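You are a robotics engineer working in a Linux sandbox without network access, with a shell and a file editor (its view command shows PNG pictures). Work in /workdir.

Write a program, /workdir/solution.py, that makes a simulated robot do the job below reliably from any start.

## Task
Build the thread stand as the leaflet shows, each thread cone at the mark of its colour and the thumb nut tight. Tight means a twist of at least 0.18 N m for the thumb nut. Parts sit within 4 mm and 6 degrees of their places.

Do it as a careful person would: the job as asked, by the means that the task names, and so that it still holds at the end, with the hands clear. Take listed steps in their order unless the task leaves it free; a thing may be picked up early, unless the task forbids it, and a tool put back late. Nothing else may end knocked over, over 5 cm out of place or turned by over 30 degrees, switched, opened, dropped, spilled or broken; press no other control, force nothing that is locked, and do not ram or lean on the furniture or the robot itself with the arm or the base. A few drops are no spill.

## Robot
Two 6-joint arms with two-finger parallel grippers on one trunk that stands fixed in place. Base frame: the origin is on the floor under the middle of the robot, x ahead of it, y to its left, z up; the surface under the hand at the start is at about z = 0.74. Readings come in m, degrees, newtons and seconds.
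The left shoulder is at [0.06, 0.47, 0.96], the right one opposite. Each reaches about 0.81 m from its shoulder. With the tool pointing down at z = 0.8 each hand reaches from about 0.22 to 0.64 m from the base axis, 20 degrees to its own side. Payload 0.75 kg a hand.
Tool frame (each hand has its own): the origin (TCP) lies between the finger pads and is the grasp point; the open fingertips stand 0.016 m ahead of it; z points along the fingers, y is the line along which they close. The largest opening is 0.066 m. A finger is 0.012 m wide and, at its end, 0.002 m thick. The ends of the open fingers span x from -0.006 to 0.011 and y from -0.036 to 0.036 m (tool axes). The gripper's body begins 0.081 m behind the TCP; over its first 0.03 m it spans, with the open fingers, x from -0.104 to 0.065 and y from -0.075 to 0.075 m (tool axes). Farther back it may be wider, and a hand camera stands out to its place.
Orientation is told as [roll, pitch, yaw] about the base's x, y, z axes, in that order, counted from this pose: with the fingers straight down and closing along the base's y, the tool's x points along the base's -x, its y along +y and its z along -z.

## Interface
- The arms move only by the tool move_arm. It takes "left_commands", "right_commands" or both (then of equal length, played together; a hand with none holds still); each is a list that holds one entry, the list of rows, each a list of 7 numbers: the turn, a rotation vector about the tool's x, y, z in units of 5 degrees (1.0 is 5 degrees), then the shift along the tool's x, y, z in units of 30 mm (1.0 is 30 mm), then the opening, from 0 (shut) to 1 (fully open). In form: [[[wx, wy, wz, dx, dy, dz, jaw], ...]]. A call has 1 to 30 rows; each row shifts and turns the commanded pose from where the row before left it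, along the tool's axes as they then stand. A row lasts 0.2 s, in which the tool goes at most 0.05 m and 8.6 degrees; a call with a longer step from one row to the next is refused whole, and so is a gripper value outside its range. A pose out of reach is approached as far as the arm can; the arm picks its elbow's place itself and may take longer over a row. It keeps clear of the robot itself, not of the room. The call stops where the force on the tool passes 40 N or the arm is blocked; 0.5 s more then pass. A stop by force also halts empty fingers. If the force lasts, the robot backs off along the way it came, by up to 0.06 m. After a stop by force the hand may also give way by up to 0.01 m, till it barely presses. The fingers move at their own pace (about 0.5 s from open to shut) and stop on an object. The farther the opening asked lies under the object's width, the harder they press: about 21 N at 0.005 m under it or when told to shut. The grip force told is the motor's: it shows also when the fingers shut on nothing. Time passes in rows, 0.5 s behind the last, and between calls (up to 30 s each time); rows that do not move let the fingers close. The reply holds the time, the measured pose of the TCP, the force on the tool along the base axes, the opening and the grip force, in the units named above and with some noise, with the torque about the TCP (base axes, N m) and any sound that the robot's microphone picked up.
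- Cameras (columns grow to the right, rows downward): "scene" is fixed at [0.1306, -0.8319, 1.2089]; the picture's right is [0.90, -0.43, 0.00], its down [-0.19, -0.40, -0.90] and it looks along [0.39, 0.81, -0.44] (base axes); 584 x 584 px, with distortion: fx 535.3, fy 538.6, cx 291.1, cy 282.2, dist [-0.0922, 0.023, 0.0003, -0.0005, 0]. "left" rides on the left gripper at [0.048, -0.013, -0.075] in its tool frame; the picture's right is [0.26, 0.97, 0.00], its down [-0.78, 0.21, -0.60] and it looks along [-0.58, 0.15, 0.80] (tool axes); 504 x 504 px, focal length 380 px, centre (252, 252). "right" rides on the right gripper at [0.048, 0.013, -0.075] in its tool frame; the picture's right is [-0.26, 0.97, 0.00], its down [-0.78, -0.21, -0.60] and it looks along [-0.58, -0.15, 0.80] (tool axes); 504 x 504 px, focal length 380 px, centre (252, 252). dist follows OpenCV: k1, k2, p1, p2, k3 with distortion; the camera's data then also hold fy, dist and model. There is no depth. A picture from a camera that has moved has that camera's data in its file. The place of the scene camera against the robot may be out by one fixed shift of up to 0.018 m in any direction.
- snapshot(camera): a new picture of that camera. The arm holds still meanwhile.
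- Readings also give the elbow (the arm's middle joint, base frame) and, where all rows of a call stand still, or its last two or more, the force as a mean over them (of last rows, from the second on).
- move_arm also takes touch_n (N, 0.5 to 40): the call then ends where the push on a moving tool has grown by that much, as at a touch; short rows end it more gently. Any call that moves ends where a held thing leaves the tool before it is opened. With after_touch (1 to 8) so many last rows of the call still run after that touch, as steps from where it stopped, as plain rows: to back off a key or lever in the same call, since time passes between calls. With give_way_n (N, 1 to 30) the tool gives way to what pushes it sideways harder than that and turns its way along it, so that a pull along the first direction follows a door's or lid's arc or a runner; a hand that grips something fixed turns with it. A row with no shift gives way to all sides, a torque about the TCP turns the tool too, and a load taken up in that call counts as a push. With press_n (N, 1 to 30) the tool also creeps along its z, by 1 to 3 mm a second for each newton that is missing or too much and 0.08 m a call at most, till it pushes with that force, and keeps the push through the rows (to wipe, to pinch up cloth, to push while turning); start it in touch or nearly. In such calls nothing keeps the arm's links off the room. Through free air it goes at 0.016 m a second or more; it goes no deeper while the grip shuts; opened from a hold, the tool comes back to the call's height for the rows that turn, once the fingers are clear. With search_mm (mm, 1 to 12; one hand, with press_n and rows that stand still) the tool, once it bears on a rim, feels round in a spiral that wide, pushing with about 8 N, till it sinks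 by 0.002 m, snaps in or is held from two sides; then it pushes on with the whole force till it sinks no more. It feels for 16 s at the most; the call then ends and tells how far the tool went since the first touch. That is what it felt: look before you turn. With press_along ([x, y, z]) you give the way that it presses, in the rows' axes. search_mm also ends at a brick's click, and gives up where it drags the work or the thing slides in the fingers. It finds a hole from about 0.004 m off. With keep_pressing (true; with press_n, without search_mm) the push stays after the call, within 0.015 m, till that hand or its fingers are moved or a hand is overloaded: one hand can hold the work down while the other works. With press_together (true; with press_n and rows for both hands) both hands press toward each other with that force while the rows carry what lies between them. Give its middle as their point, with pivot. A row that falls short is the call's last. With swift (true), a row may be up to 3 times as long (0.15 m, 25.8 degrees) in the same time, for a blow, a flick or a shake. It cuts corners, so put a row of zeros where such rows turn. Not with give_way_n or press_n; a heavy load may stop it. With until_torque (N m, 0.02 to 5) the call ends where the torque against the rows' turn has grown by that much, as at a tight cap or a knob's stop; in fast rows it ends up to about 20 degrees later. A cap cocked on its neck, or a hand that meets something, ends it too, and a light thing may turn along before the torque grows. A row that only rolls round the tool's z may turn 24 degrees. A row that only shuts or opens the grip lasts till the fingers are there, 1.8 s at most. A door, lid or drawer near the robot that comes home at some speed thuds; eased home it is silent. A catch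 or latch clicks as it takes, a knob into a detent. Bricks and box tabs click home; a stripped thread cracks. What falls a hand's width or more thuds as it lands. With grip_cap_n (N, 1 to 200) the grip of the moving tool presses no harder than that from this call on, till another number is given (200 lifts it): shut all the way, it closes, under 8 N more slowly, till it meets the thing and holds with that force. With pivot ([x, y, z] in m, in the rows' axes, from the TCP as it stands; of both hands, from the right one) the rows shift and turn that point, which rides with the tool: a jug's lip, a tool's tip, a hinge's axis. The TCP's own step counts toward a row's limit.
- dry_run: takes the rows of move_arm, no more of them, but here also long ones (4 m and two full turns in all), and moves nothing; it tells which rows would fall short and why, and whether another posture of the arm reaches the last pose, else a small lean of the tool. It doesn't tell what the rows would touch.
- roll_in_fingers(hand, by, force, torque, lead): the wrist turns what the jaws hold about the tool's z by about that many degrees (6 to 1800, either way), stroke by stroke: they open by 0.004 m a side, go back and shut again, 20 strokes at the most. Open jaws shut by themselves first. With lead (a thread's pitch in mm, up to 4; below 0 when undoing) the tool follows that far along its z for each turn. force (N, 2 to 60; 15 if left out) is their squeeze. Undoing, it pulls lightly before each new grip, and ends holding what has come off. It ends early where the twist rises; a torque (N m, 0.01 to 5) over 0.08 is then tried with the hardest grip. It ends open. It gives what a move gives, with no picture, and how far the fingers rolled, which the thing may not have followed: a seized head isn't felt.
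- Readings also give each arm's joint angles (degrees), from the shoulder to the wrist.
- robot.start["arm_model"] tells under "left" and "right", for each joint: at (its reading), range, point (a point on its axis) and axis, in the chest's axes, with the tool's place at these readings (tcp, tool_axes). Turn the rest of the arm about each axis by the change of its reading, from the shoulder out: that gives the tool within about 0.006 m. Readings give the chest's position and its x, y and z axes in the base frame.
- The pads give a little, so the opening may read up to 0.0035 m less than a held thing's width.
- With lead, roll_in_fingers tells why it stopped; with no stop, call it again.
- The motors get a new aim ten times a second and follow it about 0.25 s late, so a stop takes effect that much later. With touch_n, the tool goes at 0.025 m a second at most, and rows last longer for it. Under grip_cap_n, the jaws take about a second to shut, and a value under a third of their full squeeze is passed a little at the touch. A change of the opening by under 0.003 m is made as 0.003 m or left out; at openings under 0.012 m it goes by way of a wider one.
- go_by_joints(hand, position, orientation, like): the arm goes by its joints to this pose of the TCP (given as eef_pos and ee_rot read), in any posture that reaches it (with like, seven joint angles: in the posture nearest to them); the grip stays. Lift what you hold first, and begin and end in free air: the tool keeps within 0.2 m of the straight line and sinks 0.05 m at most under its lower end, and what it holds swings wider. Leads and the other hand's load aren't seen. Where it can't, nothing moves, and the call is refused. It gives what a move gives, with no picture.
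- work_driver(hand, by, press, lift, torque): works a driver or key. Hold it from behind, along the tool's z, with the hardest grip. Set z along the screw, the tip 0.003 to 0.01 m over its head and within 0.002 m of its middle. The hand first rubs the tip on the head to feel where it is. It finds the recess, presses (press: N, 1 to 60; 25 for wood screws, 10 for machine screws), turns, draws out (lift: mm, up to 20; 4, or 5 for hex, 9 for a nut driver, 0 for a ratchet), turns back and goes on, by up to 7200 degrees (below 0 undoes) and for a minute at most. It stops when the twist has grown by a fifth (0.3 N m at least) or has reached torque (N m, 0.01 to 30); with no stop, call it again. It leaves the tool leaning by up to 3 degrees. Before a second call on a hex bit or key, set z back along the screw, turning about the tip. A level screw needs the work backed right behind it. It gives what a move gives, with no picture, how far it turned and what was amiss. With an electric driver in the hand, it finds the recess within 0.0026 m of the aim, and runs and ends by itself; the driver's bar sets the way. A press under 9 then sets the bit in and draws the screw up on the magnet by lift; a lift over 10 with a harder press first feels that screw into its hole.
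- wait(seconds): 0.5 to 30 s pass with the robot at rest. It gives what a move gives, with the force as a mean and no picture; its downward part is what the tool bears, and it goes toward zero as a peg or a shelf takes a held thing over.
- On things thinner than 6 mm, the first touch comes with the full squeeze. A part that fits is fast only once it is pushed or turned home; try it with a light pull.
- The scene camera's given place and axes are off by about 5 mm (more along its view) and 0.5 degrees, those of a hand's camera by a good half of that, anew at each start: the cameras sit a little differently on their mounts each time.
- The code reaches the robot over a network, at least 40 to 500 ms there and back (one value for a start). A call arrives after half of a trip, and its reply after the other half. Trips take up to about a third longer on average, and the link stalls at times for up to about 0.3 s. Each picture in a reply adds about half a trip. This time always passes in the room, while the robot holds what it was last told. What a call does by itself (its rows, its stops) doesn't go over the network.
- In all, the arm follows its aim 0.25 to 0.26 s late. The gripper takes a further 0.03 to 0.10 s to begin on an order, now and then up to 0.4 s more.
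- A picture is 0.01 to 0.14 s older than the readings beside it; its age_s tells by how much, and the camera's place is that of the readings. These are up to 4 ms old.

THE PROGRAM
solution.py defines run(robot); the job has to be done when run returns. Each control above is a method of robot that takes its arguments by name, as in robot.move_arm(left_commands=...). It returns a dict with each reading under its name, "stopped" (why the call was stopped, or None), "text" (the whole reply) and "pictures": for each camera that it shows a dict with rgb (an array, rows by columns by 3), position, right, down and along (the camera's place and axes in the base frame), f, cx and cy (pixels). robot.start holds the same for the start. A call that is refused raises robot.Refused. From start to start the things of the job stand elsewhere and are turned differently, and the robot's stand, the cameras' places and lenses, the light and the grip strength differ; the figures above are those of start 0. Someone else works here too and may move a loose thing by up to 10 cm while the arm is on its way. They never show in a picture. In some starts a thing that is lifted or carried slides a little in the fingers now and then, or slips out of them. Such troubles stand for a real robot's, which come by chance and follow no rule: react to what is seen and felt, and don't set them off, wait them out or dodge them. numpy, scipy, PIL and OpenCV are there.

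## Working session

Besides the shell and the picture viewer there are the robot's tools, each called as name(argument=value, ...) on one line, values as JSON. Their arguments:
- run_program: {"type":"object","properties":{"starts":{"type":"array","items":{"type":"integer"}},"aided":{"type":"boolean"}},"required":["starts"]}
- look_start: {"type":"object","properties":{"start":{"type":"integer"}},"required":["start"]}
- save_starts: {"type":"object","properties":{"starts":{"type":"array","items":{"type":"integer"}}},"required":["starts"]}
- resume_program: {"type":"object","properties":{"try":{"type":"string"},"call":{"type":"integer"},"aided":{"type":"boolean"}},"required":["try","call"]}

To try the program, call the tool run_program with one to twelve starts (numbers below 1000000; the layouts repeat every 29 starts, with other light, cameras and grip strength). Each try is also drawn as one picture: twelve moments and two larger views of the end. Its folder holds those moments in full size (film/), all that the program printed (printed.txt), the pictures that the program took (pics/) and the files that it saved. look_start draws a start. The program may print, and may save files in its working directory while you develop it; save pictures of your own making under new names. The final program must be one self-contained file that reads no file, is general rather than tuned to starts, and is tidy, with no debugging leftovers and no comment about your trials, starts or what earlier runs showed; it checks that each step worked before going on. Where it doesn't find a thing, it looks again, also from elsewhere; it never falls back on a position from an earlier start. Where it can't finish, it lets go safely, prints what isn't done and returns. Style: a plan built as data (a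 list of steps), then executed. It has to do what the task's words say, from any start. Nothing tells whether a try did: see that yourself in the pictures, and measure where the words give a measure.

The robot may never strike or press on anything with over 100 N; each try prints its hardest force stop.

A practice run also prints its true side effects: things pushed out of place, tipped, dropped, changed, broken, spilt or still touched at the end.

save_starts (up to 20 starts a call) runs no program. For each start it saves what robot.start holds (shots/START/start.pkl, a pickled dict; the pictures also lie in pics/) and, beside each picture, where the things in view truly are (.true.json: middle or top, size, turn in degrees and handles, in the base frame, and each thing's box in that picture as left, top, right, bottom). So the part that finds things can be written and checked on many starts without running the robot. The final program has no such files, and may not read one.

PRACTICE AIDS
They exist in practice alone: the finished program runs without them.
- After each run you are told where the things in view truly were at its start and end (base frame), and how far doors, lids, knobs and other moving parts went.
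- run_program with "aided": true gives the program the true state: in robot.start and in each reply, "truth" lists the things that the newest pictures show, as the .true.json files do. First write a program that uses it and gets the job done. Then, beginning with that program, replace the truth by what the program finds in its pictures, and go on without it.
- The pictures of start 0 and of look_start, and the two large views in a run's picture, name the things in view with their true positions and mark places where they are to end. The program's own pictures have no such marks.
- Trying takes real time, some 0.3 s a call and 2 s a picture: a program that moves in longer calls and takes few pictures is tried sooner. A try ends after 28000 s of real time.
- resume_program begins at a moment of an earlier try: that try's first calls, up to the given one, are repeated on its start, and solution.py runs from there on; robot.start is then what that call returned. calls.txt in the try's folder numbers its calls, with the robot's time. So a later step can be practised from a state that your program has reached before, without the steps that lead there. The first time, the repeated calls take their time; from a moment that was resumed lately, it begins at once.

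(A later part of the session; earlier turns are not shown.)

```bash
cd /workdir; ls; wc -l src/*.py
```

```text
a.txt
an3.py
b.txt
ba0.py
dev.py
e1.py
e10.py
e11.py
e12.py
e13.py
e14.py
e15.py
e16.py
e17.py
e18.py
e19.py
e2.py
e3.py
e4.py
e5.py
e6.py
e7.py
e8.py
e9.py
ev.sh
fing.py
fn.sh
full.py
kin.py
lg.sh
mem.log
mk.py
mont.py
pics
rec.py
runs
shots
solution.py
src
start0
stats.py
t1.py
t10.py
t11.py
t12.py
t13.py
t14.py
t15.py
t16.py
t17.py
t18.py
t19.py
t2.py
t20.py
t21.py
t22.py
t23.py
t24.py
t25.py
t26.py
t3.py
t4.py
t5.py
t6.py
t7.py
t8.py
t9.py
top.py
v
w0.pkl
w13.pkl
w20.pkl
w27.pkl
xlib.py
   98 src/10_geom.py
  131 src/15_kin.py
  127 src/20_shape.py
  120 src/25_parts.py
  216 src/30_view.py
  117 src/40_calib.py
  159 src/45_arm.py
  146 src/50_world.py
   98 src/60_find.py
  202 src/65_watch.py
  118 src/70_grasp.py
  110 src/80_work.py
  137 src/85_drag.py
  153 src/87_fit.py
   44 src/90_plan.py
 1976 total
```

```bash
cd /workdir; cat src/10_geom.py src/15_kin.py src/20_shape.py src/25_parts.py
```

```text
from collections import namedtuple
from copy import copy
from dataclasses import dataclass
from itertools import islice, permutations, product

import cv2
import numpy as np
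from scipy.spatial import ConvexHull
from scipy.spatial.transform import Rotation

# ------------------------------------------------------------------ geometry

MM, DEG = 1e-3, np.pi / 180
UP = np.array([0.0, 0.0, 1.0])
TABLE, TABLE_SIZE = 0.74, np.array([0.545, 1.2])
FINGERS_DOWN = np.diag([-1.0, 1.0, -1.0])
norm, inv = np.linalg.norm, np.linalg.inv


def unit(v):
    return v / np.maximum(norm(v, axis=-1, keepdims=True), 1e-12)


def turn(vector):
    return cv2.Rodrigues(np.array(vector, float))[0]


def turn_of(R):
    return Rotation.from_matrix(R).as_rotvec()


def rot_y(a):
    c, s = np.cos(a), np.sin(a)
    return np.array([[c, 0, s], [0, 1, 0], [-s, 0, c]])


def rot_z(a):
    c, s = np.cos(a), np.sin(a)
    return np.array([[c, -s, 0], [s, c, 0], [0, 0, 1]])


def frame(p=(0, 0, 0), R=np.eye(3)):
    T = np.eye(4)
    T[:3, :3], T[:3, 3] = R, p
    return T


def carry(T, points):
    return np.asarray(points) @ T[:3, :3].T + T[:3, 3]


def carry_balls(T, balls):
    return np.c_[carry(T, balls[:, :3]), balls[:, 3]]


def nudged(T, x):
    """T shifted by x[:3] and turned about its own origin by x[3:], in the outer axes."""
    return frame(T[:3, 3] + x[:3], turn(x[3:6]) @ T[:3, :3])


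def gap(A, B):
    """The nudge that takes A to B."""
    return np.r_[B[:3, 3] - A[:3, 3], turn_of(B[:3, :3] @ A[:3, :3].T)]


def raised(T, height):
    return frame(T[:3, 3] + UP * height, T[:3, :3])


def yaw_of(T):
    return np.arctan2(T[1, 0], T[0, 0])


def levelled(T, z=TABLE):
    return frame([*T[:2, 3], z], rot_z(yaw_of(T)))


def cells(xs, ys, z):
    return np.stack(np.broadcast_arrays(xs[:, None], ys, z), -1).reshape(-1, 3)


def wrap(a, period=2 * np.pi):
    return (a + period / 2) % period - period / 2


def skew(v):
    return np.array([[0, -v[2], v[1]], [v[2], 0, -v[0]], [-v[1], v[0], 0]])


def lever(arm):
    """Maps a nudge at one point to the nudge at a point `arm` away from it."""
    return np.block([[np.eye(3), -skew(arm)], [np.zeros((3, 3)), np.eye(3)]])


def spread(xy, z, lean, yaw):
    """Covariance of a pose from its deviations in mm and degrees."""
    return np.diag(np.array([xy * MM, xy * MM, z * MM, lean * DEG, lean * DEG, yaw * DEG]) ** 2)


# ------------------------------------------------------------------ the robot's build

SIDE = {'left': 1, 'right': -1}
LINKS = np.array([[0, 0, 0], [0.0596, 0, 0.3], [0, 0, 0.3], [0, 0, 0], [0, 0, 0.1997], [0, 0, 0]])
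LIMITS = np.array([[-175, 175], [-104, 70], [2, 178], [-175, 175], [-105, 126], [-175, 175]]) * DEG
STIFFNESS = np.array([43.0, 265.0, 227.0, 10.0, 37.0, 10.0])      # N m a radian
PLAY = np.array([0.25, 0.5, 0.38, 0.1, 0.12, 0.18]) * DEG         # lag of each joint from friction
REACH = 0.594                                                     # shoulder to wrist
FULL_OPENING = 0.066
FOCAL, SIZE = 379.6, 504                                          # of the hands' cameras, in pixels
PAD = np.array([2.0, 0.0, 8.0]) * MM                              # where a part's axis passes the pads
JOINT_LEVERS = np.array([0.5, 0.3, 0.25, 0.2, 0.2, 0.25])         # metres of way counted for a radian


def shoulder(hand):
    return np.array([0.06, 0.47 * SIDE[hand], 0.96])


def camera_mount(hand):
    s = SIDE[hand]
    axes = [[0.2556 * s, 0.9668, 0], [-0.776, 0.2052 * s, -0.5965], [-0.5767, 0.1525 * s, 0.8026]]
    return frame([0.048, -0.0128 * s, -0.075], Rotation.from_matrix(np.transpose(axes)).as_matrix())


def forward(hand, q):
    """The tool's pose, and each joint's place and axis."""
    p, R, places, axes = shoulder(hand), np.eye(3), [], []
    for i, (angle, link) in enumerate(zip(q, LINKS)):
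        rolls = i in (0, 3, 5)
        places.append(p)
        axes.append(R[:, 2 if rolls else 1])
        R = R @ (rot_z(angle) if rolls else rot_y(angle))
        p = p + R @ link
    return frame(p, R), np.array(places), np.array(axes)


def jacobian(hand, q):
    T, places, axes = forward(hand, q)
    return np.c_[np.cross(axes, T[:3, 3] - places), axes].T


def wrist_of(hand, T):
    return T[:3, 3] - LINKS[4, 2] * T[:3, 2] - shoulder(hand)


def joints_for(hand, T):
    w = wrist_of(hand, T)
    upper, lower, bend = norm(LINKS[1]), LINKS[2, 2], np.arctan2(LINKS[1, 0], LINKS[1, 2])
    elbow = np.arccos(np.clip((w @ w - upper ** 2 - lower ** 2) / (2 * upper * lower), -1, 1))
    q1 = np.arctan2(w[1], w[0])
    q2 = np.arctan2(norm(w[:2]), w[2]) - bend - np.arctan2(lower * np.sin(elbow), upper + lower * np.cos(elbow))
    M = (rot_z(q1) @ rot_y(q2 + elbow + bend)).T @ T[:3, :3]
    return np.array([q1, q2, elbow + bend, np.arctan2(M[1, 2], M[0, 2]),
                     np.arccos(np.clip(M[2, 2], -1, 1)), np.arctan2(M[2, 1], -M[2, 0])])


def read_pose(reply, hand):
    R = Rotation.from_euler('xyz', reply[hand + '_ee_rot'], degrees=True).as_matrix()
    return frame(reply[hand + '_eef_pos'], R @ FINGERS_DOWN)


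def finger_hulls(width):
    """Corners of the convex pieces of both fingers, in the tool's frame."""
    wedge = [(x, y, 16) for x in (-1.6, 8.2) for y in (0, 1.9)]
    wedge += [(x, y, -50) for x in (-25.2, 22.2) for y in (6.4, 28.6)]
    heel = [(x, y, z) for y in (8, 23.3)
            for x, z in ((29.8, -50.5), (30.9, -58), (28.9, -61), (0, -80), (0, -45))]
    return [(np.array(hull) * MM + [0, width / 2, 0]) * [1, side, 1]
            for side in (1, -1) for hull in (wedge, heel)]


def finger_mask(mount, width):
    """The pixels of a hand's picture that its fingers cover, with a margin."""
    mask = np.zeros((SIZE, SIZE), np.uint8)
    for hull in finger_hulls(width):
        q = carry(inv(mount), hull)
        uv = q[:, :2] / np.maximum(q[:, 2:], 3 * MM) * FOCAL + (SIZE - 1) / 2
        cv2.fillConvexPoly(mask, cv2.convexHull(np.int32(np.round(uv))), 1)
    return cv2.dilate(mask, cv2.getStructuringElement(cv2.MORPH_ELLIPSE, (11, 11))) > 0


def weight_torques(hand, q):
    """What the links' weight does to each joint, N m."""
    T, places, axes = forward(hand, q)
    centres = [(places[1] + places[2]) / 2, (places[2] + places[4]) / 2, places[4] + 0.07 * T[:3, 2]]
    torques = np.zeros(6)
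    for centre, weight, last in zip(centres, (5.0, 5.0, 5.5), (1, 2, 4)):
        moments = np.cross(centre - places[:last + 1], -weight * UP)
        torques[:last + 1] += (moments * axes[:last + 1]).sum(1)
    return torques


def tool_pose(p, azimuth, tilt):
    """The tool at p, its fingers leaning from straight down by `tilt` toward `azimuth`."""
    return frame(p, rot_z(azimuth) @ rot_y(-tilt) @ FINGERS_DOWN)


def bearing(hand, p):
    return np.arctan2(*(p - shoulder(hand))[1::-1])


def in_range(q, margin):
    return (q > LIMITS[:, 0] + margin).all() and (q < LIMITS[:, 1] - margin).all() and q[4] > 2.3 * margin


def reachable(hand, T):
    """Joint angles for a pose that the arm takes with some ease, else None."""
    if norm(wrist_of(hand, T)) > REACH:
        return None
    q = joints_for(hand, T)
    return q if in_range(q, 6 * DEG) and abs(q[3]) < 80 * DEG else None


def body_balls(width):
    """Balls (x, y, z, radius) that fill the gripper with a little to spare, in the tool's frame."""
    balls = []
    for wedge in finger_hulls(width)[::2]:
        balls += [(*(a + (b - a) * t), 0.002 + 0.003 * t) for a, b in zip(wedge[:4], wedge[4:])
                  for t in (0, 0.12, 0.25, 0.4, 0.6, 0.8, 1, 1.25)]
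    balls += [(x, y, -0.093, 0.017) for x in (-0.008, 0.018) for y in np.linspace(-0.063, 0.063, 7)]
    balls += [(0.051, y, -0.085, 0.02) for y in (-0.014, 0.014)]
    balls += [(x, y, -0.115, 0.028) for x in (-0.05, -0.083) for y in (-0.012, 0.012)]
    return np.array(balls + [(0, 0, z, 0.045) for z in (-0.13, -0.165, -0.2)])


def arm_balls(hand, q, tool_balls):
    T, places, _ = forward(hand, q)
    forearm = places[4] + np.linspace(0.15, 1, 6)[:, None] * (places[2] - places[4])
    return np.r_[carry_balls(T, tool_balls), np.c_[forearm, np.full(6, 0.045)]]


# ------------------------------------------------------------------ edge models

def circle(radius, z, x=0.0, y=0.0, n=32):
    a = (np.arange(n) + 0.5) * 2 * np.pi / n
    return np.c_[x + radius * np.cos(a), y + radius * np.sin(a), np.full(n, z)]


def oblong(dx, dy, z, x=0.0, y=0.0):
    return np.array([[x + a * dx / 2, y + b * dy / 2, z]
                     for a, b in ((1, 1), (-1, 1), (-1, -1), (1, -1))])


Solid = namedtuple('Solid', 'pose half round')


def box(least, most):
    least, most = np.array(least), np.array(most)
    return Solid(frame((least + most) / 2), (most - least) / 2, False)


def clearance(balls, solids):
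    """For each ball (x, y, z, radius), the room between it and the nearest box or cylinder."""
    room = np.full(len(balls), 0.1)
    least, most = balls[:, :3].min(0) - 0.1, balls[:, :3].max(0) + 0.1
    for pose, half, round_ in solids:
        extent = abs(pose[:3, :3]) @ half
        if (pose[:3, 3] + extent > least).all() and (pose[:3, 3] - extent < most).all():
            p = abs((balls[:, :3] - pose[:3, 3]) @ pose[:3, :3])
            d = np.c_[np.hypot(p[:, 0], p[:, 1]), p[:, 2]] - half[1:] if round_ else p - half
            room = np.minimum(room, norm(np.maximum(d, 0), axis=1) + np.minimum(d.max(1), 0) - balls[:, 3])
    return room


class Shape:
    """Points on the edges of a part, and the convex blocks that hide them; built in mm."""

    def __init__(self, pitch=2.0):
        self.pitch, self.blocks, self.solids = pitch, [], []
        self.data, self.paint = np.zeros((0, 18)), np.zeros(0, 'U8')

    def edge(self, a, b, face1, face2, out, paint, limb=False, sunk=0.0):
        n = max(1, round(norm(b - a) / self.pitch))
        points = a + (np.arange(n)[:, None] + 0.5) / n * (b - a)
        rest = np.r_[unit(b - a), face1, face2, out, limb, sunk * MM, norm(b - a) / n * MM]
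        self.data = np.r_[self.data, np.c_[points * MM, np.tile(rest, (n, 1))]]
        self.paint = np.r_[self.paint, [paint] * n]

    def block(self, low, high, paint, edges='bst'):
        """A convex block between two outlines.

        `edges` names those that show: b(ottom), s(ide), t(op), or T for a rounded top edge.
        """
        low2, high2 = np.roll(low, -1, 0), np.roll(high, -1, 0)
        sides = unit(np.cross(low2 - low, high - low))
        for i, side in enumerate(sides):
            if 'b' in edges:
                self.edge(low[i], low2[i], side, -UP, side - UP, paint)
            if 't' in edges.lower():
                self.edge(high[i], high2[i], side, UP, side + UP, paint, limb='T' in edges)
            if 's' in edges:
                self.edge(low[i], high[i], side, sides[i - 1], side + sides[i - 1], paint,
                          limb=len(low) > 8)
        faces = np.r_[sides, [UP, -UP]]
        self.blocks.append((faces, (faces * np.r_[low, high[:1], low[:1]]).sum(1) * MM))
        least, most = np.r_[low, high].min(0) * MM, np.r_[low, high].max(0) * MM
        self.solids.append(Solid(frame((least + most) / 2), (most - least) / 2, len(low) > 8))
        return self

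    def hull(self, corners, paint):
        """A convex block around some corners, of which only the silhouette shows."""
        hull = ConvexHull(corners)
        faces = hull.equations[:, :3]
        for i, (ends, neighbours) in enumerate(zip(hull.simplices, hull.neighbors)):
            for k, j in enumerate(neighbours):
                if i < j and faces[i] @ faces[j] < 0.995:
                    self.edge(*corners[np.delete(ends, k)], faces[i], faces[j], faces[i] + faces[j], paint, True)
        self.blocks.append((faces, -hull.equations[:, 3] * MM))
        return self

    def mark(self, outline, paint, inside=True, sunk=0.0):
        """An outline on an upward face, with `paint` inside it or around it."""
        for a, b in zip(outline, np.roll(outline, -1, 0)):
            out = unit(np.cross(b - a, UP)) * (1 if inside else -1)
            self.edge(a, b, UP, UP, out, paint, sunk=sunk)
        return self

    def add(self, other, pose):
        """Takes in another shape at a pose."""
        R, data = pose[:3, :3], other.data.copy()
        data[:, :15] = (data[:, :15].reshape(-1, 5, 3) @ R.T).reshape(-1, 15)
        data[:, :3] += pose[:3, 3]
        self.data, self.paint = np.r_[self.data, data], np.r_[self.paint, other.paint]
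        self.blocks += [(faces @ R.T, offsets + faces @ R.T @ pose[:3, 3]) for faces, offsets in other.blocks]
        self.solids += other.solids_at(pose)
        return self

    def solids_at(self, pose):
        return [Solid(pose @ s.pose, s.half, s.round) for s in self.solids]

    def balls(self, radius=2 * MM):
        """Small balls over the part's edges, to test it against other things."""
        points = self.data[:, :3]
        points = points[np.unique(np.round(points / (9 * MM)), axis=0, return_index=True)[1]]
        return np.c_[points, np.full(len(points), radius)]

    def hides(self, eye, points):
        ray = points - eye
        hidden = np.zeros(len(points), bool)
        least, most = self.data[:, :3].min(0), self.data[:, :3].max(0)
        near = norm(np.cross(unit(ray), (least + most) / 2 - eye), axis=1) < norm(most - least) / 2 + 0.01
        for faces, offsets in self.blocks if near.any() else ():
            rate = ray[near] @ faces.T
            t = (offsets - 0.1 * MM - faces @ eye) / np.where(abs(rate) < 1e-12, 1e-12, rate)
            enter = np.where(rate < 0, t, 0).max(1)
            leave = np.where(rate < 0, 1, t).min(1)
            hidden[near] |= enter < np.minimum(leave, 1)
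        return hidden

    def seen_from(self, eye):
        """Indices of the edge points that an eye (in the part's frame) sees."""
        sight = unit(eye - self.data[:, :3])
        one, two = ((sight * self.data[:, i:i + 3]).sum(1) for i in (6, 9))
        shown = np.where(self.data[:, 15] > 0, one * two < 0, np.maximum(one, two) > 0.03)
        index = np.flatnonzero(shown)
        return index[~self.hides(eye, self.data[index, :3] + self.data[index, 16:17] * UP)]


# ------------------------------------------------------------------ the parts (mm, z up from the foot)

COLOURS = ('blue', 'orange', 'red', 'green')
BOSSES = [(-12.0, 74.0 * (1.5 - i)) for i in range(4)]
BOSS_TOP, SOCKET, SOCKET_TOP = 31.8, (46.0, 0.0), 56.0
RACK_HOLES = [('pin', 97.5, 5.3), ('pin', 62.5, 5.3), ('pin', 27.5, 5.3), ('pin', -7.5, 5.3),
              ('upper mast', -47.5, 9.65), ('lower mast', -92.5, 12.7)]
RACK_FLOOR, LEAFLET_LEAN = 6.0, 30 * DEG


def base_shape():
    shape = Shape(2.5).block(oblong(135, 299.5, 0), oblong(135, 299.5, 11), 'grey', 'T')
    for x, y in BOSSES:
        shape.block(circle(11.95, 12, x, y), circle(11.95, BOSS_TOP, x, y), 'grey')
        shape.mark(circle(6.15, BOSS_TOP, x, y, 16), 'grey', inside=False)
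        shape.mark(circle(4, BOSS_TOP - 1.8, x, y, 16), 'any', sunk=1.8)
        shape.mark(oblong(13.55, 57.7, 12, -55.1, y), 'white', inside=False)
    shape.block(oblong(30, 30, 12, *SOCKET), oblong(30, 30, SOCKET_TOP, *SOCKET), 'grey')
    shape.mark(oblong(19.9, 19.9, SOCKET_TOP, *SOCKET), 'grey', inside=False)
    shape.mark(oblong(15.9, 15.9, SOCKET_TOP - 2, *SOCKET), 'any', sunk=2)
    return shape.mark(oblong(18.2, 290.2, 12, -55), 'white')


def rack_shape():
    shape = Shape(3).block(oblong(44, 235, 0), oblong(44, 235, 30), 'wood', 't')
    for _, y, radius in RACK_HOLES:
        shape.mark(circle(radius, 30, 0, y, 16), 'wood', inside=False)
    return shape


def leaflet_shape():
    """A leaning board on the y axis, and the prop behind it."""
    board = Shape(6).block(oblong(0.4, 420.4, 0), oblong(0.4, 420.4, 300.3), 'white')
    shape = Shape().add(board, frame(5 * MM * UP, rot_y(LEAFLET_LEAN)))
    shape.solids += [box((x, -0.21, 0), (0.19, 0.21, x / np.tan(LEAFLET_LEAN))) for x in np.arange(0.005, 0.16, 0.029)]
    return shape


def pin_shape():
    shape = Shape(1.5).block(circle(4, 1, n=16), circle(4, 99, n=16), 'any', 'bsT')
    return shape


def plate_shape():
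    shape = Shape().block(circle(28, 0.2), circle(28, 8), 'black', 'bsT')
    return shape.mark(circle(25.55, 9), 'grey').mark(circle(7, 9, n=16), 'grey', inside=False)


def holder_shape():
    shape = Shape().block(circle(14.6, 0), circle(13, 29.5), 'white', 'bsT')
    shape.block(circle(13, 29.5), circle(9.1, 38), 'white', 'st')
    return shape.mark(circle(4.6, 38, n=16), 'white', inside=False)


def cone_shape(colour):
    shape = Shape(2.5).block(circle(19, 0), circle(19, 11), 'any', '')
    shape.block(circle(25.9, 11), circle(19.3, 96.8), colour, 'bsT')
    shape.block(circle(12, 100.4), circle(11.7, 110), 'white')
    return shape.mark(circle(8.85, 110), 'white', inside=False)


def lower_mast_shape():
    shape = Shape(1.5).block(oblong(15.5, 15.5, 0), oblong(15.5, 15.5, 95), 'any', 'bs')
    shape.block(oblong(21, 21, 95), oblong(21, 21, 135), 'black')
    return shape.mark(oblong(12, 12, 133.2), 'black', sunk=1.8)


def upper_mast_shape():
    shape = Shape(1.5).block(oblong(11.5, 11.5, 0), oblong(11.5, 11.5, 93), 'any', 'bs')
    shape.block(oblong(20, 20, 93), oblong(20, 20, 97), 'black')
    shape.block(oblong(11.5, 11.5, 97), oblong(11.5, 11.5, 119), 'any', 'bsT')
    return shape.block(circle(2.9, 119, n=16), circle(2.9, 132.6, n=16), 'any', 'sT')


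def guide_shape():
    shape = Shape(2.5).block(oblong(14.1, 244.2, 0, -58), oblong(14.1, 244.2, 9.9, -58), 'white')
    shape.block(oblong(39, 13.8, 0, -31.5), oblong(39, 13.8, 9.9, -31.5), 'white', 'bT')
    shape.block(oblong(24.2, 24.2, 0), oblong(24.2, 24.2, 22), 'white').mark(oblong(12, 12, 22), 'white', False)
    for _, y in BOSSES:
        shape.mark(circle(5.85, 10.1, -58, y, 16), 'white', inside=False)
    return shape


def nut_shape():
    shape = Shape(1.5).block(circle(7, 0), circle(7, 5.5), 'black', '')
    shape.block(circle(15.15, 5.5), circle(15.15, 14), 'black', 'bsT')
    return shape.mark(circle(3.1, 14.7, n=16), 'black', inside=False)


@dataclass
class Kind:
    name: str
    shape: Shape
    paint: str
    level: float             # a height at which it shows this paint
    turns: int = 0           # how many turns about its axis look alike; 0 for a round part
    count: int = 1
    grip: float = 0.0        # the height at which it is gripped
    width: float = 0.0       # its width there
    stands: bool = True      # whether it may be put down on the table

    @property
    def top(self):
        return self.shape.data[:, 2].max()


KINDS = {kind.name: kind for kind in [
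    Kind('base', base_shape(), 'grey', 10, turns=1),
    Kind('leaflet', leaflet_shape(), 'white', 3, turns=1),
    Kind('rack', rack_shape(), 'wood', 110, turns=1),
    Kind('pin', pin_shape(), 'grey', 98, count=4, grip=83, width=8, stands=False),
    *[Kind(colour + ' cone', cone_shape(colour), colour, 60, grip=82, width=41) for colour in COLOURS],
    Kind('guide arm', guide_shape(), 'white', 9.5, turns=1, grip=21.5, width=24),
    Kind('plate', plate_shape(), 'grey', 7.5, count=4, grip=4, width=56),
    Kind('holder', holder_shape(), 'white', 25, count=4, grip=17, width=27),
    Kind('lower mast', lower_mast_shape(), 'black', 128, turns=4, grip=116, width=21, stands=False),
    Kind('upper mast', upper_mast_shape(), 'black', 96, turns=4, grip=109, width=11.5, stands=False),
    Kind('thumb nut', nut_shape(), 'black', 11, grip=12, width=30),
]}
```

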